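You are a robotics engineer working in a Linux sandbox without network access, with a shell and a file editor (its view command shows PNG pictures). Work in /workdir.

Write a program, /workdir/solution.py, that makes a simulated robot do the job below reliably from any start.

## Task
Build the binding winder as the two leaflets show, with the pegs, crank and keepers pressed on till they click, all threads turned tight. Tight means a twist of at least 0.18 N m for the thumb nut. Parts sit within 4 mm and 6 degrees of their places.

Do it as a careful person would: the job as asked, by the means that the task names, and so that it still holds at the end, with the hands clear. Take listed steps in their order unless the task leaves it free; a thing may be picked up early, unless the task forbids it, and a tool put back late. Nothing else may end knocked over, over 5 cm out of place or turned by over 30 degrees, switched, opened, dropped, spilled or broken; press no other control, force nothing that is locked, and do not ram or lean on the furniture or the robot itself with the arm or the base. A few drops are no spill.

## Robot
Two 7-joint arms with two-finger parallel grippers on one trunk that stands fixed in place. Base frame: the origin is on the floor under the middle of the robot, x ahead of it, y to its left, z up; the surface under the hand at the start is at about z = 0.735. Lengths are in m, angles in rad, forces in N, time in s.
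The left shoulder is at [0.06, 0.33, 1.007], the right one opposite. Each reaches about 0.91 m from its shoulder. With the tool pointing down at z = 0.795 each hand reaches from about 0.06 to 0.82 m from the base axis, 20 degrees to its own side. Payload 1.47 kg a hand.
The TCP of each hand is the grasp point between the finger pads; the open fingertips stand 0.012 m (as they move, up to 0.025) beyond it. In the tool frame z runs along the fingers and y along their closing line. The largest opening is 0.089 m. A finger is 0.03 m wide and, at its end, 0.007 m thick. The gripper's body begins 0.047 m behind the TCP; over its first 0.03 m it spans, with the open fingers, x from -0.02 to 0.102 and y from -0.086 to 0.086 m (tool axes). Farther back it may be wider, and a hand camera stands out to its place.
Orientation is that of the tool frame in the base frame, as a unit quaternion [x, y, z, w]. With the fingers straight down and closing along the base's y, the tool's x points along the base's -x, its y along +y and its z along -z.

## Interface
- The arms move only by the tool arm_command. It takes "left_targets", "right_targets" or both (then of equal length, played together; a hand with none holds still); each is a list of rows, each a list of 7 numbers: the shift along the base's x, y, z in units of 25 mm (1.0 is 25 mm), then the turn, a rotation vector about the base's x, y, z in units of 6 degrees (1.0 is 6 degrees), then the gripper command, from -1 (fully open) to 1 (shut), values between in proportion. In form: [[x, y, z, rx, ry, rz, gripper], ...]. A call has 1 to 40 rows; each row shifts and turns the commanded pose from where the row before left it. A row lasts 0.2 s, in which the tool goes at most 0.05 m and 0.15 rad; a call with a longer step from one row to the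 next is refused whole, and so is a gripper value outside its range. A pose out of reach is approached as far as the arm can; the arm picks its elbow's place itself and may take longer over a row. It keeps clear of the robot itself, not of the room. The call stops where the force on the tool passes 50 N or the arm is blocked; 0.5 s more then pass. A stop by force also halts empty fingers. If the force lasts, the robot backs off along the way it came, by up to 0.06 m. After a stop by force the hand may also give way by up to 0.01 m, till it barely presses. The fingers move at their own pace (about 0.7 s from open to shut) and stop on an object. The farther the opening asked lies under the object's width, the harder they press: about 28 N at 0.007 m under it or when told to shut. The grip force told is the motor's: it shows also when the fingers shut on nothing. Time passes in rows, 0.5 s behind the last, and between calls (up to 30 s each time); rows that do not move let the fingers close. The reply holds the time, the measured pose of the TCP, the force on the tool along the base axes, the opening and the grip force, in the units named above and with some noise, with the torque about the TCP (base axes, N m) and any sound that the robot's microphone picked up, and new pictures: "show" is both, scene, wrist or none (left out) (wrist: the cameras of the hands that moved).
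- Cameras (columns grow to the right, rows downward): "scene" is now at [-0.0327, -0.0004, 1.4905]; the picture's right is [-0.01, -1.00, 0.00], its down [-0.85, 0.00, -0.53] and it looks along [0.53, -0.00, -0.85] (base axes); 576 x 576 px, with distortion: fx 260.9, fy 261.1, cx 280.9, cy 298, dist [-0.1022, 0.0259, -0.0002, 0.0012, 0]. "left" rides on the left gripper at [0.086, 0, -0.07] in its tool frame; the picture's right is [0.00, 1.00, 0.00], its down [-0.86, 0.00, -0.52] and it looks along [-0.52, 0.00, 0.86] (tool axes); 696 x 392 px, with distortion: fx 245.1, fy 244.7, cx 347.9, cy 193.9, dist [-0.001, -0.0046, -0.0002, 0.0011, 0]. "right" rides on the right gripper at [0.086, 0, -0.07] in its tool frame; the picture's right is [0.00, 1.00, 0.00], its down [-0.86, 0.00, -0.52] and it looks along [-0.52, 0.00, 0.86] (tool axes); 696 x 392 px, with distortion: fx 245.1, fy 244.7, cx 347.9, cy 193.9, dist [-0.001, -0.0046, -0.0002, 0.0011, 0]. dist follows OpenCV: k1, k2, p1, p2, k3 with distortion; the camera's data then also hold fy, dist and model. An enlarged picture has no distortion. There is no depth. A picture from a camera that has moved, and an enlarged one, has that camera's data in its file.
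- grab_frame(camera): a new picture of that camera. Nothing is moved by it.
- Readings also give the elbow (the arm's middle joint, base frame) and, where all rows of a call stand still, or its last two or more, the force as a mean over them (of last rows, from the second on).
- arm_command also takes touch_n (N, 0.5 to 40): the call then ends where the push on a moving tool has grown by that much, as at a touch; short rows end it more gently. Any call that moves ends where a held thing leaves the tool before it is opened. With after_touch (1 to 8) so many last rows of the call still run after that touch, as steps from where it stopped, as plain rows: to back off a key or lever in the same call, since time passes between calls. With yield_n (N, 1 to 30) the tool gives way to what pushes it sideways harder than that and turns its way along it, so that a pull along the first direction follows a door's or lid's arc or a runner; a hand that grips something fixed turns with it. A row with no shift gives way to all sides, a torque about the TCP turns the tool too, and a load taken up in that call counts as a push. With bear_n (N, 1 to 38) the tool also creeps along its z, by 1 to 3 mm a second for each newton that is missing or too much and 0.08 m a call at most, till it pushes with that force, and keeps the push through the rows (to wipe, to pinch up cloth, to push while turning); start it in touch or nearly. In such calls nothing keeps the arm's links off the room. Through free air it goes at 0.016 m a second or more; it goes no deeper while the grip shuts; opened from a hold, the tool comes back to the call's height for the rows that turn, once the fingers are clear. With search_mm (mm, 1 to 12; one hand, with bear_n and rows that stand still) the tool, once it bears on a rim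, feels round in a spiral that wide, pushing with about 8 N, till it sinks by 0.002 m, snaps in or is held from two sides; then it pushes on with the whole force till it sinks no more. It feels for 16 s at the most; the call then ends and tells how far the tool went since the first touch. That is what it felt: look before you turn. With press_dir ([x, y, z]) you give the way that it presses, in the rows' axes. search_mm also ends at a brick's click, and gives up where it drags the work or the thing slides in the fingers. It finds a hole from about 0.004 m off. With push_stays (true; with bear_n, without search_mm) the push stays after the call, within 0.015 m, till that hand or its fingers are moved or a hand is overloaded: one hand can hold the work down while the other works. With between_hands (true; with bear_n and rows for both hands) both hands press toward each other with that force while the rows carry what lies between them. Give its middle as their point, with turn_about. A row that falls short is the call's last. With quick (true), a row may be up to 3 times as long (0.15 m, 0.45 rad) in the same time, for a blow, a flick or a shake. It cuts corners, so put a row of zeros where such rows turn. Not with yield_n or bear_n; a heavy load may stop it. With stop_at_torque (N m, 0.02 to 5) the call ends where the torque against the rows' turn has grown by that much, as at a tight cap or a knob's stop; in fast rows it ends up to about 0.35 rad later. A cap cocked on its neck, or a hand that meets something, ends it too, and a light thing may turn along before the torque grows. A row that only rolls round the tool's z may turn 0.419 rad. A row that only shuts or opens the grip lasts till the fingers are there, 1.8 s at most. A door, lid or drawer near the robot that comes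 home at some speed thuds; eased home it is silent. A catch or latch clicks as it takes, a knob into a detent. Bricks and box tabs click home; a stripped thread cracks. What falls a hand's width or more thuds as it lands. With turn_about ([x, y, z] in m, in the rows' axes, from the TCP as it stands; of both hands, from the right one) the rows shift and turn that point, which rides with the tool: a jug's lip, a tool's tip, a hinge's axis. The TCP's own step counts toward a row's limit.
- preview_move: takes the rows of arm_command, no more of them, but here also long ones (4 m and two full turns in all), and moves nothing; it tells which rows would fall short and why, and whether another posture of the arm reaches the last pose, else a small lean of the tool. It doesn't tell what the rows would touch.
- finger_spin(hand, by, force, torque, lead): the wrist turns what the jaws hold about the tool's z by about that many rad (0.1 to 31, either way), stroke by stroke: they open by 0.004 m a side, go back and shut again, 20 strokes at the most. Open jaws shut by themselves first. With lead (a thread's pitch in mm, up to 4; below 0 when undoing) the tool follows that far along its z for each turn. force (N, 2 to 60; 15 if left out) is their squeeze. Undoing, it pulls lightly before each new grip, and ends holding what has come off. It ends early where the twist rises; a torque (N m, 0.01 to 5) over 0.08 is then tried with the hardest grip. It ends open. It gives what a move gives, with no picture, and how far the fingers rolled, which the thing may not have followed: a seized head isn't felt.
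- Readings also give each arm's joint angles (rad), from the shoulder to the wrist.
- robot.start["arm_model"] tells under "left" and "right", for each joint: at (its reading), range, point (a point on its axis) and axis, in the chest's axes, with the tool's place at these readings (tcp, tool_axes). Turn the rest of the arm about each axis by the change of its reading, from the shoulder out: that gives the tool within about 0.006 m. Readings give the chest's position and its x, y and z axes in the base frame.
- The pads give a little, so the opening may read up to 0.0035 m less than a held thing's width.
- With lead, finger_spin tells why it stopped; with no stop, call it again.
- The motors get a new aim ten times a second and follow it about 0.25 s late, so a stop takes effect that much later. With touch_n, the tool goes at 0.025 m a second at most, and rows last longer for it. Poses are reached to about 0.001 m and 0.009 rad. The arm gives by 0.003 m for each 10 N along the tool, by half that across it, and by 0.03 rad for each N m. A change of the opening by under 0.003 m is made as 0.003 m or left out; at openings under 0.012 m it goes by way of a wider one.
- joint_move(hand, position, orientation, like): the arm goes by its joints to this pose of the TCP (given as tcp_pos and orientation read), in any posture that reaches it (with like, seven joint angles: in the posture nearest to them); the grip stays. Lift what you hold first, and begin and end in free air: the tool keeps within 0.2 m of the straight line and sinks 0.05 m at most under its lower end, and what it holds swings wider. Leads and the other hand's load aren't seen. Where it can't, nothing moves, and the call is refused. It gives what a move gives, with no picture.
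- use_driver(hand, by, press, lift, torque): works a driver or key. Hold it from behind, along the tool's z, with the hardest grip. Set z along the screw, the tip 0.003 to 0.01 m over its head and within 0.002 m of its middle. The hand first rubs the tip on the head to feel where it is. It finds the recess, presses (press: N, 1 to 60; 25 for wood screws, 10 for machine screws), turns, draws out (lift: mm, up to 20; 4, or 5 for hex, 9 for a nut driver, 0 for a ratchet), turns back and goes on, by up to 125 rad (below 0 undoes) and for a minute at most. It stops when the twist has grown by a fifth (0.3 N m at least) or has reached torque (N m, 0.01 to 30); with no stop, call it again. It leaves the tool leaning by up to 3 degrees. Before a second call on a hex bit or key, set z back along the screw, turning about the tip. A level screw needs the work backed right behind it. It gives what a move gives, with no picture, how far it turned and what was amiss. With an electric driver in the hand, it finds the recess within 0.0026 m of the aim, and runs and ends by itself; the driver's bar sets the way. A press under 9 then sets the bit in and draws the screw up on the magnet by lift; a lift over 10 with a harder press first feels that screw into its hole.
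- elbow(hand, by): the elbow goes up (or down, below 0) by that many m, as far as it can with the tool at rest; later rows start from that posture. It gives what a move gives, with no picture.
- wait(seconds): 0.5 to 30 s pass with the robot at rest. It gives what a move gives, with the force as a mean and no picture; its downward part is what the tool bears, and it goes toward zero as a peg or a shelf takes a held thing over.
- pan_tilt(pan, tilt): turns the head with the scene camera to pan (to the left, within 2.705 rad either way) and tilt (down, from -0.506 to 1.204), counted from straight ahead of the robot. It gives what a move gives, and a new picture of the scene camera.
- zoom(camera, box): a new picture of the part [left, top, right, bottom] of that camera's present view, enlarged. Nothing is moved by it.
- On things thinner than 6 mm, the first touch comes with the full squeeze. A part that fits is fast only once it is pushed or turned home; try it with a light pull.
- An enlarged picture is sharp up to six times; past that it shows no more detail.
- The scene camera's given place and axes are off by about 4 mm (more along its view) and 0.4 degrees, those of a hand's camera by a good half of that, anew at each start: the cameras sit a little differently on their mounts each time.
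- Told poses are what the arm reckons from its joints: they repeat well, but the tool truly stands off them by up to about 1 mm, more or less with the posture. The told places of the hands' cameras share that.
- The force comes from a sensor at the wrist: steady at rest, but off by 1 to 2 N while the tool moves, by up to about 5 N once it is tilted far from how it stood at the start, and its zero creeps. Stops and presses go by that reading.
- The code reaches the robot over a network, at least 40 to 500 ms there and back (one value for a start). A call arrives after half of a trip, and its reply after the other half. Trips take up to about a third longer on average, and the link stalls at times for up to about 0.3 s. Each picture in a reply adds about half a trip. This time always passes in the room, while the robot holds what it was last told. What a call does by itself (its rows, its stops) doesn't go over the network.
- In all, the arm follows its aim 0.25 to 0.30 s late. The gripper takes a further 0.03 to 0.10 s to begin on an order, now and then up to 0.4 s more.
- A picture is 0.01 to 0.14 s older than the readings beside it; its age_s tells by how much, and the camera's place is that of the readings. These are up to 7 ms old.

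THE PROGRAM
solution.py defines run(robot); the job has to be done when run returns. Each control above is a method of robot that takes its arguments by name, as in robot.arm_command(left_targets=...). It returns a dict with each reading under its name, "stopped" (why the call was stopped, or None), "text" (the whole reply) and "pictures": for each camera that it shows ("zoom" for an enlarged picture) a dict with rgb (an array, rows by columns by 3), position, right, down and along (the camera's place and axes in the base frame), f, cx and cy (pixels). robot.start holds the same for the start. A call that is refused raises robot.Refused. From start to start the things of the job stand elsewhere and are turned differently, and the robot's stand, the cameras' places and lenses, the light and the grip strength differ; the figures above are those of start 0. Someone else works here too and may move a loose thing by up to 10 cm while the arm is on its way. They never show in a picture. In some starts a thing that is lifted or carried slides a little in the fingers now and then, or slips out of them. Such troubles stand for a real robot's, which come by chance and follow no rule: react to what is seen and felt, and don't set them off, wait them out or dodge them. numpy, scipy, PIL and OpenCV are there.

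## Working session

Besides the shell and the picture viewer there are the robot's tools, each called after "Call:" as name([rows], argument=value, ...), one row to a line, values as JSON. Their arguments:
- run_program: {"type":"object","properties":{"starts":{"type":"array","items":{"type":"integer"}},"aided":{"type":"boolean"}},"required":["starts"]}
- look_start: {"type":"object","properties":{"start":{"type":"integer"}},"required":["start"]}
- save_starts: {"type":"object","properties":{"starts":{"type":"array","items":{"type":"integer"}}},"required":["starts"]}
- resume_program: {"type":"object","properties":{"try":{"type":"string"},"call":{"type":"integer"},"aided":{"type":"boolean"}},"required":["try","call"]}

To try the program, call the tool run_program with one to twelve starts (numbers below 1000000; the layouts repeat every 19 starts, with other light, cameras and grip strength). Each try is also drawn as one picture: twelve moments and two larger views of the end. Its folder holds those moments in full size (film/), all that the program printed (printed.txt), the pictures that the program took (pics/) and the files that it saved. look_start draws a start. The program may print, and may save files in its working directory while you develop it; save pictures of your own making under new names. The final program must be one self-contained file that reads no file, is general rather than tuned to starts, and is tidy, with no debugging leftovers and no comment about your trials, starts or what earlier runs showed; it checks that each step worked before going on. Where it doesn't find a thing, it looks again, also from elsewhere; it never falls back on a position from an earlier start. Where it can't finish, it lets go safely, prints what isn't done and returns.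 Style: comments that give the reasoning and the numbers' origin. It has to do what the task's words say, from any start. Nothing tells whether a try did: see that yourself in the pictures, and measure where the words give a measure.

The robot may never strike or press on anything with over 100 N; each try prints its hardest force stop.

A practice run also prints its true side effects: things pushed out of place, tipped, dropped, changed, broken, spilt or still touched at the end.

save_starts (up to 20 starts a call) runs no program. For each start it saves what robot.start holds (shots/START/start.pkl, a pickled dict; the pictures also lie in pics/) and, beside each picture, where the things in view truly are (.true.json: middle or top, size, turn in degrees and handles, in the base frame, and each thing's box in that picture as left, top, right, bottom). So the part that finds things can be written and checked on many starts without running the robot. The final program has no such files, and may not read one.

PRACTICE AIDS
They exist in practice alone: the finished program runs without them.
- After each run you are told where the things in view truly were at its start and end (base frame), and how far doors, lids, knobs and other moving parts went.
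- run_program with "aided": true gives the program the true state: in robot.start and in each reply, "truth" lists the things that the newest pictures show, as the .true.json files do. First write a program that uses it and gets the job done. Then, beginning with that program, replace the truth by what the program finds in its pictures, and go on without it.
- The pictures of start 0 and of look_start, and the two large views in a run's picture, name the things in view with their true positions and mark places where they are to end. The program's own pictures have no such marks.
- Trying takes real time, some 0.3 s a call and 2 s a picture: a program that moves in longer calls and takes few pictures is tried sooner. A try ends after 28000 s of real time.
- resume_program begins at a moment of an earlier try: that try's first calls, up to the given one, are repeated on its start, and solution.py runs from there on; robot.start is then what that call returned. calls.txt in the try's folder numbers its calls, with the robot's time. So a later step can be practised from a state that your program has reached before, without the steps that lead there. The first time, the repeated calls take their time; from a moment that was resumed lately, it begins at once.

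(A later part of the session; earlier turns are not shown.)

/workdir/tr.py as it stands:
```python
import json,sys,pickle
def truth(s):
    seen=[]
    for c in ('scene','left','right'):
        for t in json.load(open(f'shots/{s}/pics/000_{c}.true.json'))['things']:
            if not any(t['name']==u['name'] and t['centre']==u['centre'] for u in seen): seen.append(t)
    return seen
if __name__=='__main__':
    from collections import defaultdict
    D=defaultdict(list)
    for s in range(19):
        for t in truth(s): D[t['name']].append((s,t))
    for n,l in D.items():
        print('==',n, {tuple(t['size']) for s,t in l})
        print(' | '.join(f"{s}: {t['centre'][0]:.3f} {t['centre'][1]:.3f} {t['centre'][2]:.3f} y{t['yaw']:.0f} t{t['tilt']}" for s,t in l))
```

```bash
cd /workdir; cat src/i_rig.py src/j_eyes.py
```

```text
# ---------------------------------------------------------------------------------------------
# The robot
# ---------------------------------------------------------------------------------------------

class Hand:
    """One arm with its gripper.  It can stand in as the carrier of a Thing."""

    def __init__(self, rig, name):
        self.rig, self.name, self.load = rig, name, None
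        self.asked = self.width

    def reading(self, what):
        return np.array(self.rig.readings[f"{self.name}_{what}"], float)

    @property
    def T(self):
        return pose(Rotation.from_quat(self.reading("orientation")).as_matrix(), self.reading("tcp_pos"))

    @property
    def q(self):
        return self.reading("joint angles")

    @property
    def width(self):
        return float(self.reading("grip_width"))

    @property
    def other(self):
        return self.rig.hands[OTHER[self.name]]

    def hull(self):
        """The gripper with what it holds."""
        bare = gripper(self.width)
        held = self.load.shape.moved(self.load.offset)[0] if self.load else []
        return Hull(bare.solids + held, bare.margins + [0] * len(held))

    def row(self, shift=np.zeros(3), turn=np.zeros(3), opening=None):
        """One row for arm_command; the opening stays as last asked unless a new one is given."""
        self.asked = self.asked if opening is None else opening
        return np.r_[shift / (25 * MM), turn / (6 * DEG), np.clip(1 - 2 * self.asked / FULL_OPENING, -1, 1)].tolist()

    def command(self, rows, **options):
        return self.rig.call("arm_command", **{self.name + "_targets": rows}, **options)

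    def set_opening(self, opening):
        self.command([self.row(opening=opening)])

    def move(self, T, pace=25 * MM, rest=0, **options):
        """Go straight to a pose, by so much a row, and stand for some rows.  Returns why it stopped short, if it did."""
        now = self.T
        shift, turn = T[:3, 3] - now[:3, 3], rotvec(T[:3, :3] @ now[:3, :3].T)
        count = int(np.clip(np.ceil(max(norm(shift) / pace, norm(turn) / 0.1)), 1, 40 - rest))
        return self.command([self.row(shift / count, turn / count)] * count + [self.row()] * rest, **options)["stopped"]

    def go(self, T, pace=25 * MM, rest=0):
        """Move through free air."""
        stopped = self.move(T, pace, rest)
        if stopped:
            raise Setback(f"the {self.name} hand was stopped: {stopped}")

    def settle(self, T):
        """Go to a pose and take out what the arm falls short by."""
        for _ in range(3):
            self.go(T, 15 * MM, rest=1)
            miss = inverse(self.T) @ T
            if norm(miss[:3, 3]) < 0.3 * MM and norm(rotvec(miss[:3, :3])) < 0.25 * DEG:
                break
        if norm(miss[:3, 3]) > 3 * MM:
            raise Setback(f"the {self.name} hand falls short of its aim")

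    def bear(self, force, direction, rows, **options):
        return self.command([self.row()] * rows, bear_n=force, press_dir=np.array(direction).tolist(), **options)

    def roll_rows(self, angle):
        """Rows that roll the tool about its z; these may turn 0.419 rad each."""
        count = int(np.ceil(abs(angle) / 0.405))
        return [self.row(turn=self.T[:3, 2] * angle / count)] * count

    def swing_through(self, stops):
        """Go by the joints from stop to stop; False if the arm takes another posture on the way."""
        for stop in stops:
            T = tool_at(self.name, stop)
            stopped = self.rig.call("joint_move", hand=self.name, position=T[:3, 3].tolist(), like=stop.tolist(),
                                    orientation=Rotation.from_matrix(T[:3, :3]).as_quat().tolist())["stopped"]
            if stopped:
                raise Setback(f"the {self.name} arm was stopped on its way: {stopped}")
            if np.abs(self.q - stop).max() > 0.4:
                return False
        return True

    def is_at(self, q):
        return np.abs(self.q - q).max() < 0.2 and norm((tool_at(self.name, q) - self.T)[:3]) < 0.01

    def is_near(self, T):
        """Whether a short straight move gets to the pose."""
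        way = inverse(self.T) @ T
        return norm(way[:3, 3]) < 0.1 and norm(rotvec(way[:3, :3])) < 35 * DEG

    def travel(self, goal, room):
        """Go to a posture.  The arm's own choice of elbow knows nothing of the room, so every stop is given."""
        for _ in range(5):
            stops = [] if self.is_at(goal) else find_route(room, self.name, self.q, goal, self.hull(), self.rig.chance)
            try:
                if stops is not None and self.swing_through(stops):
                    return
            except self.rig.robot.Refused:
                stops = None
            if stops is None:
                self.go(shifted(self.T, 0.03 * UP))
        raise Setback(f"no way was found for the {self.name} arm")


class Rig:
    """The robot's readings, sounds and cameras."""

    def __init__(self, robot):
        self.robot, self.readings, self.lenses = robot, dict(robot.start), dict(robot.start["pictures"])
        self.hands = {name: Hand(self, name) for name in HANDS}
        self.corrections = {camera: np.eye(4) for camera in self.lenses}
        self.clicks = 0
        self.chance = np.random.default_rng(0)

    def call(self, control, **arguments):
        reply = getattr(self.robot, control)(**arguments)
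        self.readings.update(reply)
        self.clicks += any("click" in line for line in reply["text"].splitlines() if line.startswith("sound"))
        return reply

    def told(self, camera):
        """Where the camera is said to be.  A hand's camera is reckoned from the tool, which is read more steadily."""
        return camera_pose(self.lenses[camera]) if camera == "scene" else self.hands[camera].T @ CAMERA_MOUNT

    def frame(self, camera):
        return np.array(self.lenses[camera]["rgb"].shape[1::-1])

    def box_round(self, camera, points):
        """Corners of the part of the camera's own picture that shows these points."""
        lens = self.lenses[camera]
        local = carry(inverse(self.told(camera) @ self.corrections[camera]), points)
        xy = np.clip(local[:, :2] / np.maximum(local[:, 2:], 0.01), -1.5, 1.5)
        r2, (k1, k2) = (xy ** 2).sum(1, keepdims=True), lens.get("dist", (0, 0))[:2]
        pixels = np.clip(xy * (1 + k1 * r2 + k2 * r2 ** 2) * lens["f"] + (lens["cx"], lens["cy"]), 0, self.frame(camera))
        return pixels.min(0), pixels.max(0)

    def zoom(self, camera, low, high):
        """A view of at least this part of the picture, enlarged by up to the six times that stay sharp."""
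        frame = self.frame(camera)
        size = frame * np.clip(((high - low) / frame).max(), 1 / 6, 1)
        low = np.clip((low + high - size) / 2, 0, frame - size)
        reply = self.call("zoom", camera=camera, box=np.round(np.r_[low, low + size]).astype(int).tolist())
        picture = reply["pictures"]["zoom"]
        return View(camera, picture["rgb"], self.told(camera), picture["f"], (picture["cx"], picture["cy"]))

    def finished(self, view, subject=None):
        """The view with its camera's correction, and the arms and their loads (but for the subject) as screens."""
        view.T = view.told @ self.corrections[view.camera]
        for hand in self.hands.values():
            pieces = arm_pieces(hand.name, hand.q, hand.width, hand.T)
            view.screens += pieces[LIMBS:] if hand.name == view.camera else pieces
            if hand.load and hand.load is not subject:
                view.screens += [(solid, hand.load.T) for solid in hand.load.shape.solids]
        return view

    def look(self, camera, points, margin, subject=None):
        """An enlarged view of the points and of what lies within the margin round them."""
        around = np.vstack([points + sign * axis * margin for axis in np.eye(3) for sign in (-1, 1)])
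        return self.finished(self.zoom(camera, *self.box_round(camera, around)), subject)

    def survey(self, camera, points, columns, rows):
        """One large view of the points, from overlapping enlarged ones."""
        low, high = self.box_round(camera, points)
        frame = self.frame(camera)
        size = frame * ((high - low) / frame / (columns, rows)).max() + 8
        lows = itertools.product(*map(np.linspace, low, high - size, (columns, rows)))
        return self.finished(stitch([self.zoom(camera, np.array(corner), corner + size) for corner in lows]))


# ---------------------------------------------------------------------------------------------
# Looking
# ---------------------------------------------------------------------------------------------

GOOD_SHARE = 0.5                # a right fit finds 70 to 90 % of a model's edges, a wrong one under half
# Where the table can be, before the board is found; the last two points are the leaflets' tops.
TABLE_AT_FIRST = np.array([(x, y, TABLE_Z) for x in (0.15, 0.5, 0.85) for y in (-0.5, 0.1, 0.68)]
                          + [(0.92, y, 1.0) for y in (-0.5, 0.4)])
# Until the parts are found, the space that they may stand in is kept clear.
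UNSEEN = Shape([cuboid((-500, 500), (-250, 300), (0, 150))], spacing=20 * MM)


class Lookout:
    """Keeps the picture of the world up to date, and moves the arms through it."""

    def __init__(self, robot):
        self.rig, self.world = Rig(robot), None
        self.hands = self.rig.hands
        self.stock = ["axle", "roll", "disc", "nut", "crank"] + ["peg", "upright", "keeper"] * 2     # not yet fitted
        self.all_found = False

    def room(self, hand, *left_out, care=1.0, parked=False):
        """The hand's surroundings, with the other arm where it is or, for planning, parked."""
        other = hand.other
        unseen = [] if self.all_found else [(UNSEEN, self.world.board)]
        return Room(self.world, [hand.load, *left_out], (other.name, PARKED[other.name] if parked else other.q, other.width),
                    unseen, care)

    def park(self, hand):
        hand.travel(PARKED[hand.name], self.room(hand))

    def go_to(self, hand, q):
        self.park(hand.other)
        hand.travel(q, self.room(hand))

    def hover(self, hand, points, yaws):
        """Take the hand, fingers down, to one of the points; False if none is in reach."""
        candidates = [(0.5 * k, tool_down(p, yaw)) for k, p in enumerate(points) for yaw in yaws]
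        stance = self.room(hand, parked=True).stance(hand.name, candidates, hand.width, 0)
        if stance:
            self.go_to(hand, stance[2])
            hand.command([hand.row()])
        return bool(stance)

    def overview(self):
        """The whole table in the head camera, with the arms out of the way."""
        for hand in self.hands.values():
            self.park(hand)
        return self.rig.survey("scene", TABLE_AT_FIRST, 3, 2)

    def furnish(self, view):
        """A new world with the board, the leaflets, the base and the block."""
        board = find_board(view)
        # A leaflet that is not made out is taken to fill all the room behind the board.
        leaflets = [find_leaflet(view, board, *leaflet) or (cuboid((-620, 620), (200, 500), (0, 270)), board)
                    for leaflet in LEAFLETS]
        self.world = World(board, leaflets)
        if len(find_parts(view, self.world, FLATS)) < 2:
            raise Setback("the base or the rest block is not in view")
        return [self.world.all(kind)[0] for kind in FLATS]

    def turn_head(self, point):
        aim = point - self.rig.told("scene")[:3, 3]
        reply = self.rig.call("pan_tilt", pan=float(np.arctan2(aim[1], aim[0])),
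                              tilt=float(np.clip(np.arctan2(-aim[2], np.hypot(*aim[:2])), 0, 1.2)))
        self.rig.lenses["scene"] = reply["pictures"]["scene"]

    def set_up(self):
        """Find the fixed things, and the errors of all three cameras."""
        for hand in self.hands.values():
            hand.swing_through(short_legs(hand.name, hand.q, PARKED[hand.name]))
        for aim in ((0.45, 0.05, TABLE_Z), (0.55, 0.15, TABLE_Z), (0.4, 0, TABLE_Z)):
            try:
                flats = self.furnish(self.rig.survey("scene", TABLE_AT_FIRST, 3, 2))
                for hand, flat in zip(self.hands.values(), flats):
                    self.calibrate_hand(hand, flat)
                return self.calibrate_head(flats)
            except Setback as setback:
                print(f"Looking again: {setback}")
                self.turn_head(np.array(aim))
                for hand in self.hands.values() if self.world else ():
                    self.park(hand)
        raise GiveUp("the work place could not be made out")

    def calibrate_hand(self, hand, flat):
        """Three views of a flat part, with nothing but the last joint turned between them, give the camera's mount."""
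        above = np.r_[flat.T[:2, 3], 0.96]
        inward = unit((SHOULDER[hand.name] - above) * (1, 1, 0))
        if not self.hover(hand, [above + inward * step for step in (0, 0.05, 0.1, 0.15)], np.arange(8) * np.pi / 4):
            raise Setback(f"the {flat.kind} is out of reach")
        self.find_again(hand, flat)
        views, sign = [], JOINT_SIGN[hand.name][6]
        for last_joint in (-2, 0, 2):
            hand.command(hand.roll_rows(sign * (last_joint - hand.q[6]) + 1e-3) + [hand.row()] * 2)
            views.append(self.rig.look(hand.name, flat.corners, 0.02))
        flat.T = slide_onto_edges(views[1], flat.shape, flat.T, 10 * MM)
        # The task gives the mounts' errors as a good half of 4 mm and 0.4 degrees.
        correction, (flat.T,), share = calibrate(
            views, [(flat.shape, flat.T, self.world.resting(flat.kind, 0.005))], 2.5 * MM, 0.3 * DEG)
        if share < GOOD_SHARE:
            raise Setback(f"the {hand.name} camera's views of the {flat.kind} do not agree")
        self.rig.corrections[hand.name] = correction

    def calibrate_head(self, measured):
        """The head camera's error, from where it shows the parts that the hands' cameras have measured."""
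        view = self.overview()
        pairs = [(flat, seen.T) for flat, seen in zip(measured, self.furnish(view)) if norm(flat.middle - seen.middle) < 0.025]
        if pairs:
            shift = np.mean([(flat.T - T)[:3, 3] for flat, T in pairs], 0)
            board = shifted(self.world.board, shift * (1, 1, 0))
            things = [(flat.shape, flat.T, near_pose(flat.shape, flat.T, MM, 0.005)) for flat, _ in pairs]
            things.append((SHAPES["board"], board, near_pose(SHAPES["board"], board, (0.01, 0.01, MM), (0.002, 0.002, 0.02))))
            self.rig.corrections["scene"] = calibrate([view], things, 5 * MM, 0.4 * DEG, shift @ view.told[:3, :3])[0]
            view.T = view.told @ self.rig.corrections["scene"]
            self.furnish(view)
        self.take_stock(view)

    def vantages(self, first):
        """Views of the table: the given one, and then the hands' from above and from both sides."""
        yield first
        for yaw, across, hand in itertools.product((0, np.pi), (0.3, 0.05), self.hands.values()):
            middle = carry(self.world.board, (-SIDE[hand.name] * across, 0, 0))
            above = [np.r_[middle[0] + (0.08 if yaw else 0) - back, middle[1], 1.05] for back in (0, 0.07, 0.14)]
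            if not hand.load and self.hover(hand, above, [yaw + turn for turn in (-0.5, 0, 0.5)]):
                yield self.rig.survey(hand.name, middle + rectangle(0, 0, 0, 0.3, 0.25), 2, 2)

    def take_stock(self, view=None):
        """Find all the parts that lie about, afresh."""
        view = view or self.overview()
        for thing in self.world.loose():
            self.world.things.remove(thing)
        flats = [thing for thing in self.world.things if thing.kind in FLATS]
        missing, self.all_found = list(self.stock), False
        for thing in self.world.things:
            if thing.carrier in self.hands.values() or (thing.kind == "reel" and "reel" in missing):
                missing.remove(thing.kind)
        for view in self.vantages(view):
            flats = [flat for flat in flats if not self.refind(view, flat)]
            for thing in find_parts(view, self.world, missing):
                missing.remove(thing.kind)
            if not missing and not flats:
                break
        self.all_found = True
        if flats:
            raise GiveUp(f"the {flats[0].kind} is no longer to be seen")

    def refind(self, view, thing):
        """Look for a loose thing anywhere in the view, and correct its pose; False if it is not there."""
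        self.world.things.remove(thing)
        found = find_parts(view, self.world, [thing.kind], thing.T)
        for again in found:
            self.world.things.remove(again)
            thing.T = nearest_twin(thing.kind, again.T, thing.T)
        self.world.things.append(thing)
        return bool(found)

    def find_again(self, hand, thing):
        """Look at a loose thing with the hand's camera, and all round its place if it has been moved."""
        if self.refind(self.rig.look(hand.name, thing.corners, 0.025), thing):
            return
        around = thing.middle + rectangle(0, 0, 0, 0.14, 0.14)
        if not (self.refind(self.rig.survey(hand.name, around, 2, 2), thing)
                and self.refind(self.rig.look(hand.name, thing.corners, 0.025), thing)):
            raise Setback(f"the {thing.kind} is not where it was")

    def measure_flat(self, views, flat):
        """Measure the base or the block, which may have been pushed a little."""
        others, knowledge = self.world.pieces(flat), self.world.resting(flat.kind, 0.005)
        starts = flat.T, slide_onto_edges(views[0], flat.shape, flat.T, 12 * MM, others)
        T, share = best_fit(fit(views, flat.shape, start, knowledge, 4 * MM, others) for start in starts)
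        if share < GOOD_SHARE:
            raise Setback(f"the {flat.kind} is not where it was")
        flat.T = T

    def measure_standing(self, views, thing, seat, rise=0.0):
        """Measure a part that stands in its seat, or up to rise above it, and may lean.  False if it is not there."""
        shape, others = thing.shape, self.world.pieces(thing)
        lean = LEANS.get(thing.kind, 1.5 * DEG)
        home = nearest_twin(thing.kind, seat.T, thing.T)
        spins = np.arange(24) * 15 * DEG if thing.kind in ("reel", "crank") and seat.axis @ home[:3, 2] > 0.9 else [0]
        knowledge = lambda T: near_pose(shape, T, (MM, MM, 0.7 * MM + rise), (lean, lean, 0.3), seat.carrier.T[:3, :3], np.zeros(3))
        fits = [fit(views, shape, thing.T, knowledge(home @ spin(yaw_of(inverse(home) @ thing.T))), 3 * MM, others)]
        for start in [home @ spin(a) for a in spins] + [shifted(home, seat.axis * rise * share) for share in (0.5, 1) if rise]:
            fits.append(fit(views, shape, start, knowledge(start), 3 * MM, others))
        upright = home @ spin(yaw_of(inverse(home) @ best_fit(fits)[0]))
        for way in range(0, 360 if lean > 2 * DEG else 0, 60):
            start = turned(upright, rot(heading(way * DEG) * lean), upright[:3, 3])
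            fits.append(fit(views, shape, start, knowledge(upright), 3 * MM, others))
        T, share = best_fit(fits)
        if share > GOOD_SHARE:
            thing.T = T
        return share > GOOD_SHARE

    def view_load(self, hand):
        return self.rig.look(hand.name, hand.load.corners, 0.012, hand.load).in_frame(hand.T)

    def measure_load(self, views, hand):
        """Measure how the part sits in the fingers.  It may have slid or turned between the pads, but not off them."""
        thing, shape, held = hand.load, hand.load.shape, hand.load.offset
        pads = UP * (fingertip(hand.width) - 8 * MM)
        pivot = carry(inverse(held), pads)
        T, share = fit(views, shape, held, near_pose(shape, held, (MM, 0.5 * MM, MM), (0.015, 0.04, 0.015), pivot=pivot), 2 * MM)
        loosely = near_pose(shape, held, (6 * MM, 0.5 * MM, 6 * MM), (0.03, 0.3, 0.03), pivot=pivot)
        starts = [turned(held, rot(EY * a * DEG), pads) for a in (0, -7, 7, -16, 16, -28, 28)]
        starts += [slide_onto_edges(views[0], shape, start, 12 * MM) for start in starts]
        slid, slid_share = best_fit(fit(views, shape, start, loosely, 4 * MM) for start in starts)
        if slid_share > share + 0.03:
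            T, share = slid, slid_share
        if share < 0.8 * GOOD_SHARE:
            raise Setback(f"the {thing.kind} cannot be made out in the fingers")
        thing.offset = T


# How far a part leans as a rule: the axle has a millimetre of play all round in the block's 22 mm deep hole.
LEANS = dict.fromkeys(("axle", "axle+roll", "axle+disc", "axle+nut", "reel"), 4.5 * DEG)
```

```bash
cd /workdir; cat src/k_hands.py src/l_job.py
```

```text
# ---------------------------------------------------------------------------------------------
# Handling
# ---------------------------------------------------------------------------------------------

PRESSED = {"peg": 63, "crank": 17, "keeper": 20}    # parts that click home, and the height (mm) of their tops


class Handler(Lookout):
    """Takes parts, and puts them down or on."""

    def __init__(self, robot):
        super().__init__(robot)
        self.seats = {}         # for each part that stands in a seat, that seat
        self.held_width = 0

    def check_load(self, hand):
        if abs(hand.width - self.held_width) > 4 * MM:
            raise Setback(f"the {hand.load.kind} has slipped")

    def held_grip(self, hand):
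        return Grips(hand.load.kind, [(inverse(hand.load.offset), self.held_width, 0, 0)], proven=True)

    def measure_stand(self, views, thing):
        """Measure a thing and what it stands in."""
        if thing.carrier is None:
            return self.measure_flat(views, thing)
        self.measure_stand(views, thing.carrier)
        if not self.measure_standing(views, thing, self.seats[thing]):
            raise Setback(f"the {thing.kind} is not in its place")

    def views_of(self, hand, thing):
        """One view of the thing, and one of each thing under it."""
        return ([] if thing.carrier is None else self.views_of(hand, thing.carrier)) + [
            self.rig.look(hand.name, thing.corners, 0.012)]

    def plan(self, things, seat):
        """The best next transfer of any of these things, as (thing, reach to take, reach to leave)."""
        for care in (1, 0.4, 0):
            plans = []
            for thing in things:
                rooms = {name: self.room(hand, thing, care=care, parked=True) for name, hand in self.hands.items()}
                plan = plan_transfer(self.world, thing, seat, rooms, self.seats.get(thing))
                if plan:
                    plans.append((plan[0] + FAIR_COST * (plan[2].seat is None), thing, *plan[1:]))
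            if plans:
                return min(plans, key=lambda plan: plan[0])[1:]
        raise Setback(f"no hand gets at the {seat.kind}")

    def take(self, thing, reach):
        """Pick a thing up.  False if it turns out to lie so that the planned grip will not do."""
        hand = self.hands[reach.hand]
        self.go_to(hand, reach.q)
        hand.command([hand.row(opening=reach.opening)] * 2)
        planned = thing.T
        if thing.carrier:
            self.measure_stand(self.views_of(hand, thing), thing)
        else:
            self.find_again(hand, thing)
        grip = Grips(thing.kind, [(reach.grip, reach.width, 0, 0)], proven=True)
        site = Site(self.room(hand, thing, care=reach.care / 2), hand.name, grip, thing.T, True, reach.seat, hand.q)
        reach = distance(thing.kind, thing.T, planned) < 0.02 and site.best(0)
        if not reach or not hand.is_near(reach.path[0]):
            return False
        _, T, lifted = reach.path
        hand.asked = reach.opening
        hand.go(reach.path[0])
        hand.settle(shifted(T, -0.045 * T[:3, 2]))
        hand.move(shifted(T, -4 * MM * T[:3, 2]), 5 * MM, touch_n=6)
        if norm((hand.T - T)[:3, 3]) > 7 * MM:
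            raise Setback(f"the fingers met something short of the {thing.kind}")
        hand.move(T, 1.5 * MM, touch_n=4)
        hand.set_opening(0)
        # The pads give, so a held part reads up to 3.5 mm less than its width.
        if not -4 * MM < hand.width - reach.width < 2.5 * MM:
            raise Setback(f"the fingers did not close on the {thing.kind} as meant")
        thing.put(reach.part, hand)
        self.seats.pop(thing, None)
        hand.load, self.held_width = thing, hand.width
        hand.go(shifted(hand.T, (lifted - T)[:3, 3]), 12 * MM)
        self.check_load(hand)
        return True

    def release(self, hand, reach, carrier=None):
        """Open, and leave along the fingers."""
        thing, hand.load = hand.load, None
        thing.put(thing.T, carrier)
        hand.command([hand.row(opening=reach.opening)] * 2)
        hand.go(shifted(hand.T, -0.02 * hand.T[:3, 2]), 7 * MM)
        hand.go(shifted(hand.T, (0.02 - STAND_OFF) * hand.T[:3, 2]), rest=1)

    def reach_for(self, hand, T, seat=None, near=False):
        """How the hand brings what it holds to a pose, in the grip that it now has."""
        for care in (0.6, 0):
            room = self.room(hand, care=care, parked=True)
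            reach = Site(room, hand.name, self.held_grip(hand), T, False, seat, hand.q if near else None).best(0)
            if reach and (not near or hand.is_near(reach.path[0])):
                return reach
        return None

    def set_down(self, hand, T=None):
        """Lay what the hand holds on the board: at T, or else wherever that goes best."""
        thing = hand.load
        reach = T is not None and self.reach_for(hand, T)
        if not reach:
            reaches = filter(None, (self.reach_for(hand, T) for T in stopovers(self.world, thing, 6)))
            reach = min(reaches, key=lambda reach: reach.cost, default=None)
        if not reach:
            raise Setback(f"there is no place to put the {thing.kind} down")
        self.go_to(hand, reach.q)
        hand.command([hand.row()])
        self.check_load(hand)
        with contextlib.suppress(Setback):
            self.measure_load([self.view_load(hand)], hand)
        reach = self.reach_for(hand, reach.part, near=True) or reach
        hand.go(reach.path[0])
        hand.go(shifted(reach.path[1], 0.015 * UP), 15 * MM)
        hand.move(shifted(reach.path[1], -2 * MM * UP), 1.5 * MM, touch_n=3)
        self.release(hand, reach)
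        thing.T = self.world.settled(thing.kind, levelled(thing.kind, thing.T)[0])

    def sight(self, hand, seat, reach):
        """Measure the held part and its seat in the same pictures, from two places that show past the part."""
        hover = reach.path[0]
        outward = unit((carry(hover, CAMERA_MOUNT[:3, 3]) - reach.part[:3, 3]) * (1, 1, 0))
        entry = carry(seat.T, SHAPES[seat.kind].centre * (0, 0, 0)) + seat.axis * seat.travel
        stand, load = [], []
        for side in (-1, 1):
            hand.go(shifted(hover, 0.02 * UP - 0.025 * outward + side * 0.035 * np.cross(UP, outward)), rest=1)
            self.check_load(hand)
            stand += self.views_of(hand, seat.carrier) + [self.rig.look(hand.name, entry[None], 0.03)]
            load.append(self.view_load(hand))
        self.measure_load(load, hand)
        self.measure_stand(stand, seat.carrier)

    def lower(self, hand, home, axis, travel):
        """Go down to home, slowly where the part enters and where it comes to rest.  Returns what is left of the way."""
        left = (hand.T - home)[:3, 3] @ axis
        steps = []
        while left > -1.5 * MM:
            steps.append(1.2 * MM if left < 8 * MM or travel - 4 * MM < left < travel + 8 * MM else 5 * MM)
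            left -= steps[-1]
        hand.command([hand.row(-axis * step) for step in steps[:40]], touch_n=4)
        return (hand.T - home)[:3, 3] @ axis

    def insert(self, hand, seat, reach):
        """Put the held part on its seat and let go."""
        thing = hand.load
        self.go_to(hand, reach.q)
        self.sight(hand, seat, reach)
        reach = self.reach_for(hand, seat.T, seat, near=True)
        if not reach:
            raise Setback(f"the {thing.kind} cannot be put on as it is held")
        home, axis, travel = reach.path[1], seat.axis, seat.travel - reach.short
        hand.go(reach.path[0])
        hand.settle(shifted(home, axis * (travel + 5 * MM)))
        left = self.lower(hand, home, axis, travel)
        if left > travel - 3 * MM:
            hand.bear(10, -axis, 2, search_mm=4)
            left = (hand.T - home)[:3, 3] @ axis
            if 2 * MM < left < travel - 2 * MM:
                left = self.lower(hand, home, axis, travel)
        if 1.5 * MM < left < travel - 2 * MM:
            hand.bear(12, -axis, 5)
            left = (hand.T - home)[:3, 3] @ axis
        self.check_load(hand)
        if left > (travel - 3 * MM if thing.kind in PRESSED else 2.5 * MM):
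            hand.go(shifted(hand.T, axis * (travel + 0.02 - left)), 8 * MM)
            raise Setback(f"the {thing.kind} stuck {left / MM:.0f} mm short of its place")
        self.release(hand, reach, seat.carrier)
        self.seats[thing] = seat
        if not self.measure_standing(self.views_of(hand, thing)[-1:], thing, seat, seat.travel / 2):
            thing.put(thing.T)
            del self.seats[thing]
            raise Setback(f"the {thing.kind} did not stay in its place")

    def bring(self, seat):
        """Get a part of the seat's kind onto the seat, by way of stopovers if need be."""
        setbacks = 0
        for _ in range(16):
            try:
                hand = next((hand for hand in self.hands.values() if hand.load), None)
                if hand is None:
                    things = [thing for thing in self.world.all(seat.kind) if thing.carrier is None or thing.kind == "reel"]
                    if not things:
                        raise Setback(f"no {seat.kind} is to be seen")
                    thing, take, leave = self.plan(things, seat)
                    if not self.take(thing, take):
                        continue
                    hand = self.hands[take.hand]
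                    if not leave.seat:
                        self.set_down(hand, leave.part)
                        continue
                # A grip that has failed twice is given up for a new one.
                thing, reach = hand.load, self.reach_for(hand, seat.T, seat)
                if not reach or setbacks % 3 == 2:
                    self.set_down(hand)
                    setbacks += bool(reach)
                    continue
                self.insert(hand, seat, reach)
                self.stock.remove(seat.kind)
                return thing
            except Setback as setback:
                print(f"Trying again: {setback}")
                setbacks += 1
                if setbacks > 7:
                    break
                self.recover()
        raise GiveUp(f"the {seat.kind} could not be put in its place")

    def back_off(self):
        """Bring both hands up from the work; an empty one opens and leaves along its fingers."""
        for hand in self.hands.values():
            if hand.load and abs(hand.width - self.held_width) > 4 * MM and hand.width < 4 * MM:
                hand.load.put(hand.load.T)
                hand.load = None
            if hand.load:
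                self.held_width = hand.width
                hand.move(shifted(hand.T, 0.04 * UP), 10 * MM)
            elif hand.T[2, 3] < 0.95:
                if hand.asked < hand.width - 3 * MM:
                    hand.set_opening(min(hand.width + 10 * MM, FULL_OPENING))
                hand.move(shifted(hand.T, -0.06 * hand.T[:3, 2]), 10 * MM)

    def recover(self):
        for _ in range(3):
            with contextlib.suppress(Setback):
                self.back_off()
                return self.take_stock()
        raise GiveUp("the arms cannot get clear of the work")

    def press(self, thing):
        """Push a part home with the shut fingertips.  True once it has clicked."""
        seat, top = self.seats[thing], UP * PRESSED[thing.kind] * MM
        leans = [(0, np.eye(3))] + [(a / 8, rot(heading(way) * a * DEG)) for a in (10, 20) for way in np.arange(4) * np.pi / 2]
        tip = carry(thing.T, top) + 6 * MM * UP
        candidates = [(cost, turned(tool_down(tip + UP * fingertip(0), yaw * DEG), lean, tip))
                      for cost, lean in leans for yaw in range(0, 360, 30)]
        stances = [(stance[0] + hand.is_at(PARKED[name]), name, *stance[1:]) for name, hand in self.hands.items()
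                   for stance in [self.room(hand, parked=True).stance(name, candidates, 0, 0.05)] if stance]
        if not stances:
            raise Setback(f"no hand gets at the {thing.kind} to press it")
        _, name, T, q = min(stances, key=lambda stance: stance[0])
        hand = self.hands[name]
        hand.set_opening(0)
        self.go_to(hand, q)
        hand.command([hand.row()])
        self.measure_stand(self.views_of(hand, seat.carrier), seat.carrier)
        if not self.measure_standing(self.views_of(hand, thing)[-1:], thing, seat, seat.travel / 2):
            raise Setback(f"the {thing.kind} is not in its place")
        T = shifted(T, carry(thing.T, top) + 6 * MM * UP - tip)
        hand.settle(T)
        hand.move(shifted(T, -seat.axis * 12 * MM), 1.5 * MM, touch_n=4)
        clicks = self.rig.clicks
        for force in (18, 28, 38):
            if self.rig.clicks == clicks:
                hand.bear(force, -seat.axis, 6)
        hand.go(shifted(T, -0.05 * T[:3, 2]), 12 * MM, rest=1)
        self.measure_standing(self.views_of(hand, thing)[-1:], thing, seat, seat.travel / 2)
        return self.rig.clicks > clicks


# ---------------------------------------------------------------------------------------------
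# The thumb nut.  The axle turns freely in the block, so one hand brakes it while the other screws.
# ---------------------------------------------------------------------------------------------

PITCH = 1.5 * MM
STROKE = 300 * DEG              # as much as the last joint gives, in whole flats of the twelve-sided nut
NUT_OPENING = 44 * MM
TIGHT = 0.28                    # N m: the 0.18 asked for, and half as much again for the sensor and for friction
# The space that the screwing hand sweeps with fingers, knuckles and camera, from its TCP upward.
SWEPT = Shape([lathe(profile, sides=16) for profile in (
    [(33, -25), (38, 16)], [(42, 14), (56, 30), (74, 50), (74, 66)], [(98, 64), (112, 86), (60, 180)])], spacing=6 * MM)


class Builder(Handler):

    def nut_stances(self, axle, nut):
        """Which hand screws and which brakes, with the tool pose and the first posture of each."""
        foot, plans = self.seats[axle].T[:3, 3], []
        # The brake is the edge of the shut fingertips, laid on the lower disc's rim between the roll and the upper disc.
        brakes = []
        for way, slope, flip in itertools.product(np.arange(24) * 15 * DEG, (27, 30), (1, -1)):
            along = heading(way) * np.cos(slope * DEG) - UP * np.sin(slope * DEG)
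            across = heading(way) * np.sin(slope * DEG) + UP * np.cos(slope * DEG)
            edge = foot + (37 + 4) * MM * UP - 39 * MM * heading(way)
            brakes.append((slope / 60, tool_pose(edge + 6.8 * MM * across - fingertip(0) * along, across * flip, along)))
        grip = foot + UP * ((THREAD_START + 3) * MM + fingertip(30 * MM))
        rolls = [(0, tool_down(grip, yaw * DEG)) for yaw in range(0, 360, 30)]
        for worker in self.hands.values():
            screw = self.room(worker, axle, nut, parked=True).stance(worker.name, rolls, NUT_OPENING, 0.07)
            if not screw:
                continue
            q = np.r_[screw[2][:6], -2.7 * JOINT_SIGN[worker.name][6]]
            low = follow(worker.name, q, shifted(tool_at(worker.name, q), -0.08 * UP))
            if low is None:
                continue
            swept = [(SWEPT, pose(p=grip - 9 * MM * UP))]
            room = Room(self.world, [], (worker.name, low, NUT_OPENING), swept, 0.5)
            brake = room.stance(worker.other.name, brakes, 0, 0.06)
            if brake:
                plans.append((screw[0] + brake[0], worker, q, brake[1], brake[2]))
        if not plans:
            raise Setback("the hands cannot both get at the reel")
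        return min(plans, key=lambda plan: plan[0])[1:]

    def grip_nut(self, worker, q, axle, nut):
        """Grip the nut from above and set the axle upright with it.  Returns the nut's height on the axle."""
        self.go_to(worker, q)
        worker.command([worker.row(opening=NUT_OPENING)] * 3)
        views = self.views_of(worker, nut)
        self.measure_stand(views, axle)
        seated = Seat("nut", axle, at_mm(0, 0, SEATS["nut"]), 0)
        if not self.measure_standing(views, nut, seated, 9 * MM):
            raise Setback("the nut is not on its thread")
        height = nut.offset[2, 3]
        upright = tool_down(self.seats[axle].T[:3, 3] + UP * (height + 3 * MM + fingertip(30 * MM)),
                            yaw_of(worker.T) + np.pi)
        leaning = turned(upright, swing(UP, axle.T[:3, 2]), self.seats[axle].T[:3, 3])
        worker.settle(shifted(leaning, axle.T[:3, 2] * 0.03))
        worker.move(leaning, 4 * MM, touch_n=6)
        worker.set_opening(0)
        if not 0.027 < worker.width < 0.033:
            raise Setback("the fingers did not close on the nut")
        worker.move(upright, 2 * MM, rest=1)
        axle.T = nearest_twin(axle.kind, self.seats[axle].T, axle.T)
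        return height

    def screw_nut(self, axle, nut):
        worker, q, braking, brake_q = self.nut_stances(axle, nut)
        brake, foot = worker.other, self.seats[axle].T[:3, 3]
        height = self.grip_nut(worker, q, axle, nut)
        braking = shifted(braking, self.seats[axle].T[:3, 3] - foot)
        brake.set_opening(0)
        brake.travel(brake_q, self.room(brake))
        brake.settle(shifted(braking, -0.025 * braking[:3, 2]))
        brake.move(braking, 3 * MM, touch_n=5)
        if norm((brake.T - braking)[:3, 3]) > 3 * MM:
            raise Setback("the braking fingers met something")
        brake.command([brake.row()] * 3)
        # Tilted this far, the force sensor is off by some newtons.
        zero, sign = brake.reading("force")[2], JOINT_SIGN[worker.name][6]
        twist = lambda: float(worker.reading("torque")[2])

        def take_new_grip():
            """The brake is lifted while the fingers are open, or it would tip the axle."""
            brake.move(braking)
            back = sign * (worker.q[6] + 2.7 * sign) // (30 * DEG) * 30 * DEG
            worker.command([worker.row(opening=NUT_OPENING)] * 3 + worker.roll_rows(-back - 1e-3)
                           + [worker.row()] + [worker.row(opening=0)] * 2)
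            if not 0.027 < worker.width < 0.033:
                raise Setback("the fingers have lost the nut")

        for _ in range(14):
            # Each stroke begins with a push of as much as the nut will sink in it.
            sink = np.clip(height - SEATS["nut"] * MM, 0, PITCH * STROKE / (2 * np.pi))
            height -= sink
            slack = twist()
            brake.bear(max(1, 6 + zero), -UP, 4, push_stays=True)
            # The nut runs at 0.025 N m, and the light brake holds about 0.15.
            stopped = worker.command([worker.row(-UP * sink)] + worker.roll_rows(STROKE), stop_at_torque=0.07)["stopped"]
            take_new_grip()
            if stopped or not sink:
                slack = twist()
                for force in (14, 22):
                    brake.bear(force + zero, -UP, 6, push_stays=True)
                    for _ in range(7):
                        worker.command(worker.roll_rows(0.1) + [worker.row()] * 2)
                        if twist() - slack > TIGHT:
                            brake.move(braking)
                            worker.command([worker.row(opening=NUT_OPENING)] * 3)
                            worker.go(shifted(worker.T, 0.08 * UP))
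                            brake.go(shifted(braking, -0.06 * braking[:3, 2]))
                            return
                    if twist() - slack < 0.1:
                        break
                take_new_grip()
        raise Setback("the nut does not come tight")

    # -----------------------------------------------------------------------------------------
    # The job
    # -----------------------------------------------------------------------------------------

    def persist(self, step, *arguments):
        for _ in range(4):
            try:
                return step(*arguments)
            except Setback as setback:
                print(f"Trying again: {setback}")
                self.recover()
        raise GiveUp("a step failed four times")

    def click_home(self, seat):
        clicks = self.rig.clicks
        thing = self.bring(seat)
        if self.rig.clicks == clicks:
            self.persist(self.press, thing)
        return thing

    def merge(self, axle, thing):
        """From here on the thing is a part of the reel."""
        axle.T = axle.T @ spin(yaw_of(thing.offset))
        axle.kind = "reel" if thing.kind == "crank" else "axle+" + thing.kind
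        self.world.things.remove(thing)

    def load_reel(self):
        axle = self.bring(Seat("axle", self.world.all("block")[0], at_mm(0, 0, 4), 22))
        for kind, drop in (("roll", 12), ("disc", 6)):
            self.merge(axle, self.bring(Seat(kind, axle, at_mm(0, 0, SEATS[kind]), 134 - SEATS[kind], drop)))
        nut = self.bring(Seat("nut", axle, at_mm(0, 0, THREAD_START), 134 - THREAD_START, 3))
        self.persist(self.screw_nut, axle, nut)
        self.merge(axle, nut)
        self.merge(axle, self.click_home(Seat("crank", axle, at_mm(0, 0, SEATS["crank"]), 134 - SEATS["crank"], 6)))
        self.stock.append("reel")

    def build_stand(self):
        base = self.world.all("base")[0]
        for x in (-22, 22):
            self.click_home(Seat("peg", base, at_mm(x, -52, 4), 18, 8))
        uprights = [self.bring(Seat("upright", base, at_mm(x, 25, 4), 18, 3)) for x in (-45, 45)]
        if "reel" in self.stock:
            self.bring(Seat("reel", base, pose(np.c_[-UP, EY, EX], np.array([-60, 25, 80]) * MM), 32))
        for upright in uprights:
            self.click_home(Seat("keeper", upright, at_mm(0, 0, 82.5), 9.5, 3))


def run(robot):
    builder = Builder(robot)
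    try:
        builder.set_up()
        builder.load_reel()
        builder.build_stand()
        print("The binding winder is built.")
    except GiveUp as reason:
        print(f"Not finished: {reason}.")
    for hand in builder.hands.values():
        builder.park(hand)
```

```bash
cd /workdir; cat src/z_dev.py dv.py build.sh; ls runs/013_start3 runs/013_start3/pics | head -40
```

```text
# ============================ DEVELOPMENT LOGGING (not in the final program) ============================
import pickle, time, traceback, copy, os
_LOG = open("log.txt", "w"); _T0 = time.time(); _S = {"n": 0, "t": 0, "truth": {}, "rec": []}
_NAME = {'base': 'winder base', 'upright': 'forked upright', 'axle': 'reel axle', 'roll': 'binding roll', 'disc': 'reel disc', 'keeper': 'fork keeper',
         'peg': 'guide peg', 'nut': 'thumb nut', 'crank': 'red crank', 'block': 'spindle rest block'}
_STD = ('time_s', 'left_', 'right_', 'chest', 'head pan', 'left joints', 'right joints')
np.set_printoptions(precision=1, suppress=True, linewidth=200)
def _log(*a): print(f"{_S['n']:4d} {_S['t']:6.1f}", *a, file=_LOG, flush=True)
_print = print
def print(*a, **k):
    _print(*a, **k)
    if 'file' not in k: _log('PRINT', *a)
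_call = Rig.call
def _rig_call(self, control, **a):
    try: r = _call(self, control, **a)
    except self.robot.Refused as e:
        _log('REFUSED', control, str(e)[:300]); raise
    _S['n'] += 1; _S['t'] = r.get('time_s', _S['t'])
    if 'truth' in r and r.get('pictures'): _S['truth'] = r['truth']
    extra = [l for l in r['text'].split('\n') if l and not l.startswith(_STD)]
    if control in ('arm_command', 'joint_move'):
        h = a.get('hand') or ('left' if 'left_targets' in a else 'right'); rows = a.get(h + '_targets', [])
        opts = {k: v for k, v in a.items() if k in ('touch_n', 'bear_n', 'search_mm', 'stop_at_torque')}
        _log('   .', control[0], h[0], len(rows), opts or '', np.array(r[h + '_tcp_pos']) * 1000, 'F', r[h + '_force'], 'Tz', r[h + '_torque'][2], 'w', round(r[h + '_grip_width'] * 1000, 1),
             *(['dq', round(float(np.abs(np.array(r[h + '_joint angles']) - a['like']).max()), 2)] if 'like' in a else []), *extra)
    elif [l for l in extra if 'heard' in l or 'sound' in l]: _log('   .', control, *extra)
    return r
Rig.call = _rig_call
_zoom = Rig.zoom
def _rig_zoom(self, *a):
    v = _zoom(self, *a); v.call = _S['n']; return v
Rig.zoom = _rig_zoom
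_inframe = View.in_frame
def _in_frame(self, T):
    v = _inframe(self, T); v.call = getattr(self, 'call', None); return v
View.in_frame = _in_frame
def _pack(v):
    return dict(camera=v.camera, T=v.T, f=v.f, centre=v.centre, call=getattr(v, 'call', None), screens=[(s.corners, T) for s, T in v.screens],
                png=None if getattr(v, 'call', None) else cv2.imencode('.png', v.rgb)[1])
def _snap(w): return dict(board=w.board, leaflets=[(s.corners, T) for s, T in w.leaflets], things=[(t.kind, t.T, t.carrier is not None) for t in w.things])
def _truth(thing):
    L = [t for t in (_S['truth'] or []) if t['name'] == _NAME.get(thing.kind.split('+')[0].replace('reel', 'axle'))]
    if not L: return ''
    m = thing.middle if thing.kind in _NAME else carry(thing.T, (0, 0, 0.067))
    t = min(L, key=lambda t: norm(t['centre'] - m))
    return f"| truth off {(m - t['centre']) * 1000} tilt {angle_between(thing.T[:3, 2], UP) / DEG:.1f}/{t['tilt']} yaw {yaw_of(thing.T) / DEG:.1f}/{t['yaw']}"
_fit = fit
def fit(*a, **k):
    r = _fit(*a, **k); _S.setdefault('fits', []).append(r); return r
def _share(T):
    F = _S.pop('fits', [])
    return max([s for P, s in F if norm((P - T)[:3, 3]) < 1e-6] or [-max([s for _, s in F] or [0])])
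def _watch(name, thing_of, views_of):
    inner = getattr(Lookout, name)
    def outer(self, *a):
        thing = thing_of(*a); before, off = thing.T.copy(), thing.offset.copy(); _S['fits'] = []; t0 = time.time(); ok = 'raised'
        rec = dict(name=name, n=_S['n'], kind=thing.kind, before=before, offset=off, world=_snap(self.world), index=self.world.things.index(thing), views=[_pack(v) for v in views_of(*a)], truth=_S['truth'])
        if name == 'measure_standing': rec['seat'] = (a[2].T, a[2].carrier.T, a[3:] )
        if name == 'measure_load': rec['width'] = a[1].width
        try:
            ok = inner(self, *a); return ok
        finally:
            P = thing.offset if name == 'measure_load' else thing.T
            d = inverse(off) @ thing.offset; rec.update(after=P.copy(), ok=ok); _S['rec'].append(rec)
            mv = (carry(thing.offset, thing.shape.centre) - carry(off, thing.shape.centre)) if name == 'measure_load' else thing.middle - carry(before, thing.shape.centre)
            sh = max([s for _, s in _S['fits']] or [0]) if name == 'refind' else _share(P)
            seat = f"seat off {carry(inverse(a[2].T), thing.T[:3, 3]) * 1000}" if name == 'measure_standing' else ''
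            _log(f" M{len(_S['rec']) - 1}", name, thing.kind, '' if ok is None else ok, f"share {sh:.2f} moved {mv * 1000} turn {rotvec(d[:3, :3]) / DEG} {seat} {time.time() - t0:.0f}s", _truth(thing))
    setattr(Lookout, name, outer)
_watch('refind', lambda v, t: t, lambda v, t: [v])
_watch('measure_flat', lambda v, t: t, lambda v, t: v)
_watch('measure_standing', lambda v, t, *r: t, lambda v, *r: v)
_watch('measure_load', lambda v, h: h.load, lambda v, h: v)
def _describe(r):
    T = r.path[1]; return f"{r.hand[0]} w{r.width * 1000:.0f} tilt{angle_between(T[:3, 2], -UP) / DEG:.0f} az{np.arctan2(T[1, 2], T[0, 2]) / DEG:.0f} c{r.cost:.1f} short{r.short * 1000:.0f} open{r.opening * 1000:.0f} care{r.care}"
_plan = Handler.plan
def _h_plan(self, things, seat):
    t0 = time.time(); _S['rec'].append(dict(name='plan', n=_S['n'], kind=seat.kind, world=_snap(self.world))); r = _plan(self, things, seat)
    _log(f"PLAN M{len(_S['rec']) - 1}", seat.kind, _describe(r[1]), '->', _describe(r[2]), 'seat' if r[2].seat else 'stopover', f"{time.time() - t0:.0f}s real {time.time() - _T0:.0f}"); return r
Handler.plan = _h_plan
def _announce(cls, name):
    inner = getattr(cls, name)
    def outer(self, *a):
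        _log(name.upper(), *[x.kind for x in a if hasattr(x, 'kind')]); r = inner(self, *a)
        if name == 'take_stock':
            for t in self.world.things: _log('     ', t.kind, t.middle * 1000, _truth(t))
        if name.startswith('calibrate'): _log('     ', {k: (C[:3, 3] * 1000, rotvec(C[:3, :3]) / DEG * 10) for k, C in self.rig.corrections.items()})
        return r
    setattr(cls, name, outer)
for _c, _n in ((Lookout, 'take_stock'), (Lookout, 'calibrate_hand'), (Lookout, 'calibrate_head'), (Handler, 'take'), (Handler, 'set_down'), (Handler, 'insert'), (Handler, 'press'), (Builder, 'screw_nut')): _announce(_c, _n)
_run = run
def run(robot):
    if DEV == 'stand': Builder.load_reel = lambda self: None
    if DEV == 'reel': Builder.build_stand = lambda self: None
    try: _run(robot)
    except BaseException:
        _log(traceback.format_exc()); _print(traceback.format_exc()[-400:])
    finally:
        _log('END real', round(time.time() - _T0)); pickle.dump(_S['rec'], open('rec.pkl', 'wb'))
import sys,pickle,time,numpy as np,cv2
from lib import *
from tr import truth
np.set_printoptions(precision=2,suppress=True,linewidth=160)
NAME={'winder base':'base','forked upright':'upright','reel axle':'axle','binding roll':'roll','reel disc':'disc','fork keeper':'keeper','guide peg':'peg','thumb nut':'nut','red crank':'crank','winder project board':'board','spindle rest block':'block','leaflet':'leaflet','reel leaflet':'reel leaflet'}
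def view_of(camera,p): return View(camera,p['rgb'],camera_pose(p),p['f'],(p['cx'],p['cy']))
def shots(run): return pickle.load(open(f'runs/{run}/shots.pkl','rb'))
def overlay(view,items,size=420,pad=1.15,gain=1.0,crop=True):
    """items: (shape,T,others) ; crop round the first"""
    if crop:
        px=view.project(carry(items[0][1],items[0][0].corners));c=(px.min(0)+px.max(0))/2;r=(px.max(0)-px.min(0)).max()/2*pad+4
        k=size/(2*r);o=c-r;wh=(size,size)
    else: k=size/view.rgb.shape[1];o=np.zeros(2);wh=(size,int(view.rgb.shape[0]*k))
    im=cv2.warpAffine(view.rgb,np.c_[np.eye(2)*k,-o*k],wh,flags=cv2.INTER_CUBIC)
    im=(255*(im/255.)**(1/gain)).astype(np.uint8)
    for it in items:
        for p in visible_edges(view,*it)[1]:
            cv2.circle(im,tuple(int(x) for x in np.round((p-o)*k*16)),14,(0,255,0),-1,cv2.LINE_AA,4)
    return im
def label(im,t): cv2.putText(im,str(t),(3,14),0,0.5,(255,255,0),1,cv2.LINE_AA);return im
def sheet(ims,cols,out='v/a.png'):
    h=max(i.shape[0] for i in ims);w=max(i.shape[1] for i in ims);rows=-(-len(ims)//cols);o=np.zeros((rows*h,cols*w,3),np.uint8)
    for k,i in enumerate(ims): o[k//cols*h:k//cols*h+i.shape[0],k%cols*w:k%cols*w+i.shape[1]]=i
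    cv2.imwrite(out,o[...,::-1])
def tool_of(read,h): return pose(Rotation.from_quat(read[h+'_orientation']).as_matrix(),read[h+'_tcp_pos'])
MOUNT=pose(np.c_[[0,1,0],unit([-0.8566,0,-0.516]),unit([-0.516,0,0.8566])],[0.0856,0,-0.0701])
def wview(x,C=np.eye(4)):
    v=view_of(x['cam'],x['pic']);v.told=tool_of(x['read'],x['cam'])@MOUNT;v.T=v.told@C;return v
SURV=[('011',0),('011',1),('011',6),('011',7)]+[('012',s) for s in(21,23,24,27,28,29,30,31,33,34,35,37)]
def mosaic(r,s): return stitch([view_of('scene',x['pic']) for x in shots(f'{r}_start{s}') if x['tag']=='tile'])
def rect(v,O,ex,ey,w,h,res):
    g=np.stack(np.meshgrid(np.arange(int(w/res)),np.arange(int(h/res))),-1)*res
    return cv2.remap(v.rgb,v.project(O+g[...,:1]*ex+g[...,1:]*ey).astype(np.float32),None,cv2.INTER_LINEAR)
def world_of(l):
    D={**pickle.load(open('worlds0.pkl','rb')),**pickle.load(open('worlds1.pkl','rb'))}
    B,L,TH=D[l];W=World(B,L);W.things=[Thing(k,T) for k,T in TH];return W
LAYOUTS=[0,1,2,4,5,6,7,8,9,10,11,12,14,15,16,18]
def describe(r):
    T=r.path[1];return f"{r.hand[0]} w{r.width*1000:.0f} tilt{angle_between(T[:3,2],-UP)/DEG:.0f} az{np.arctan2(T[1,2],T[0,2])/DEG:.0f} c{r.cost:.1f}"+(f" short{r.short*1000:.0f}" if r.short else "")+(" narrow" if r.opening-r.width<.01 else "")
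#!/bin/bash
# ./build.sh [stand|reel|all|final]
cd /workdir; cat src/[a-y]_*.py > lib.py
case "$1" in
  final) cp lib.py solution.py;;
  "") ;;
  *) (cat lib.py; echo "DEV = '$1'"; cat src/z_dev.py) > solution.py;;
esac
python3 -m pyflakes lib.py 2>/dev/null; python3 -c "import lib"
runs/013_start3:
calls.txt
film
film.png
log.txt
pics
printed.txt
rec.pkl
solution.py

runs/013_start3/pics:
000_left.json
000_left.png
000_right.json
000_right.png
000_scene.json
000_scene.png
007_zoom.json
007_zoom.png
008_zoom.json
008_zoom.png
009_zoom.json
009_zoom.png
010_zoom.json
010_zoom.png
011_zoom.json
011_zoom.png
012_zoom.json
012_zoom.png
016_zoom.json
016_zoom.png
018_zoom.json
018_zoom.png
021_zoom.json
021_zoom.png
023_zoom.json
023_zoom.png
029_zoom.json
029_zoom.png
032_zoom.json
```

```bash
cd /workdir; head -45 runs/013_start3/calls.txt | cut -c1-150; ls runs/013_start3/pics/*.png | head -30 | xargs -n1 basename | tr '\n' ' '; cat runs/013_start3/pics/029_zoom.json
```

```text
1 3.5 s joint_move
2 6.9 s joint_move
3 10.6 s joint_move
4 14.2 s joint_move
5 14.3 s zoom
6 14.5 s zoom
7 14.7 s zoom
8 14.8 s zoom
9 15.0 s zoom
10 15.1 s zoom
11 22.5 s joint_move
12 23.3 s arm_command
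13 23.4 s zoom
14 26.8 s arm_command
15 26.9 s zoom
16 29.0 s arm_command
17 29.1 s zoom
18 31.2 s arm_command
19 31.3 s zoom
20 33.3 s joint_move
21 36.8 s joint_move
22 40.2 s joint_move
23 41.0 s arm_command
24 41.2 s zoom
25 43.1 s arm_command
26 43.2 s zoom
27 45.3 s arm_command
28 45.4 s zoom
29 47.5 s arm_command
30 47.6 s zoom
31 49.0 s pan_tilt
32 50.9 s joint_move
33 51.0 s zoom
34 51.1 s zoom
35 51.3 s zoom
36 51.4 s zoom
37 51.5 s zoom
38 51.7 s zoom
39 59.1 s joint_move
40 60.0 s arm_command
41 60.1 s zoom
42 63.7 s arm_command
43 63.8 s zoom
44 65.9 s arm_command
45 66.0 s zoom
000_left.png 000_right.png 000_scene.png 007_zoom.png 008_zoom.png 009_zoom.png 010_zoom.png 011_zoom.png 012_zoom.png 016_zoom.png 018_zoom.png 021_zoom.png 023_zoom.png 029_zoom.png 032_zoom.png 034_zoom.png 036_zoom.png 037_scene.png 039_zoom.png 040_zoom.png 041_zoom.png 042_zoom.png 043_zoom.png 044_zoom.png 048_zoom.png 050_zoom.png 053_zoom.png 055_zoom.png 062_zoom.png 064_zoom.png {"position": [0.3952, -0.133, 1.0299], "right": [0.7093, 0.7049, -0.0045], "down": [0.6037, -0.604, 0.5202], "along": [0.364, -0.3717, -0.854], "f": 412.5, "cx": 327.4, "cy": 329.9, "age_s": 0.043}
```

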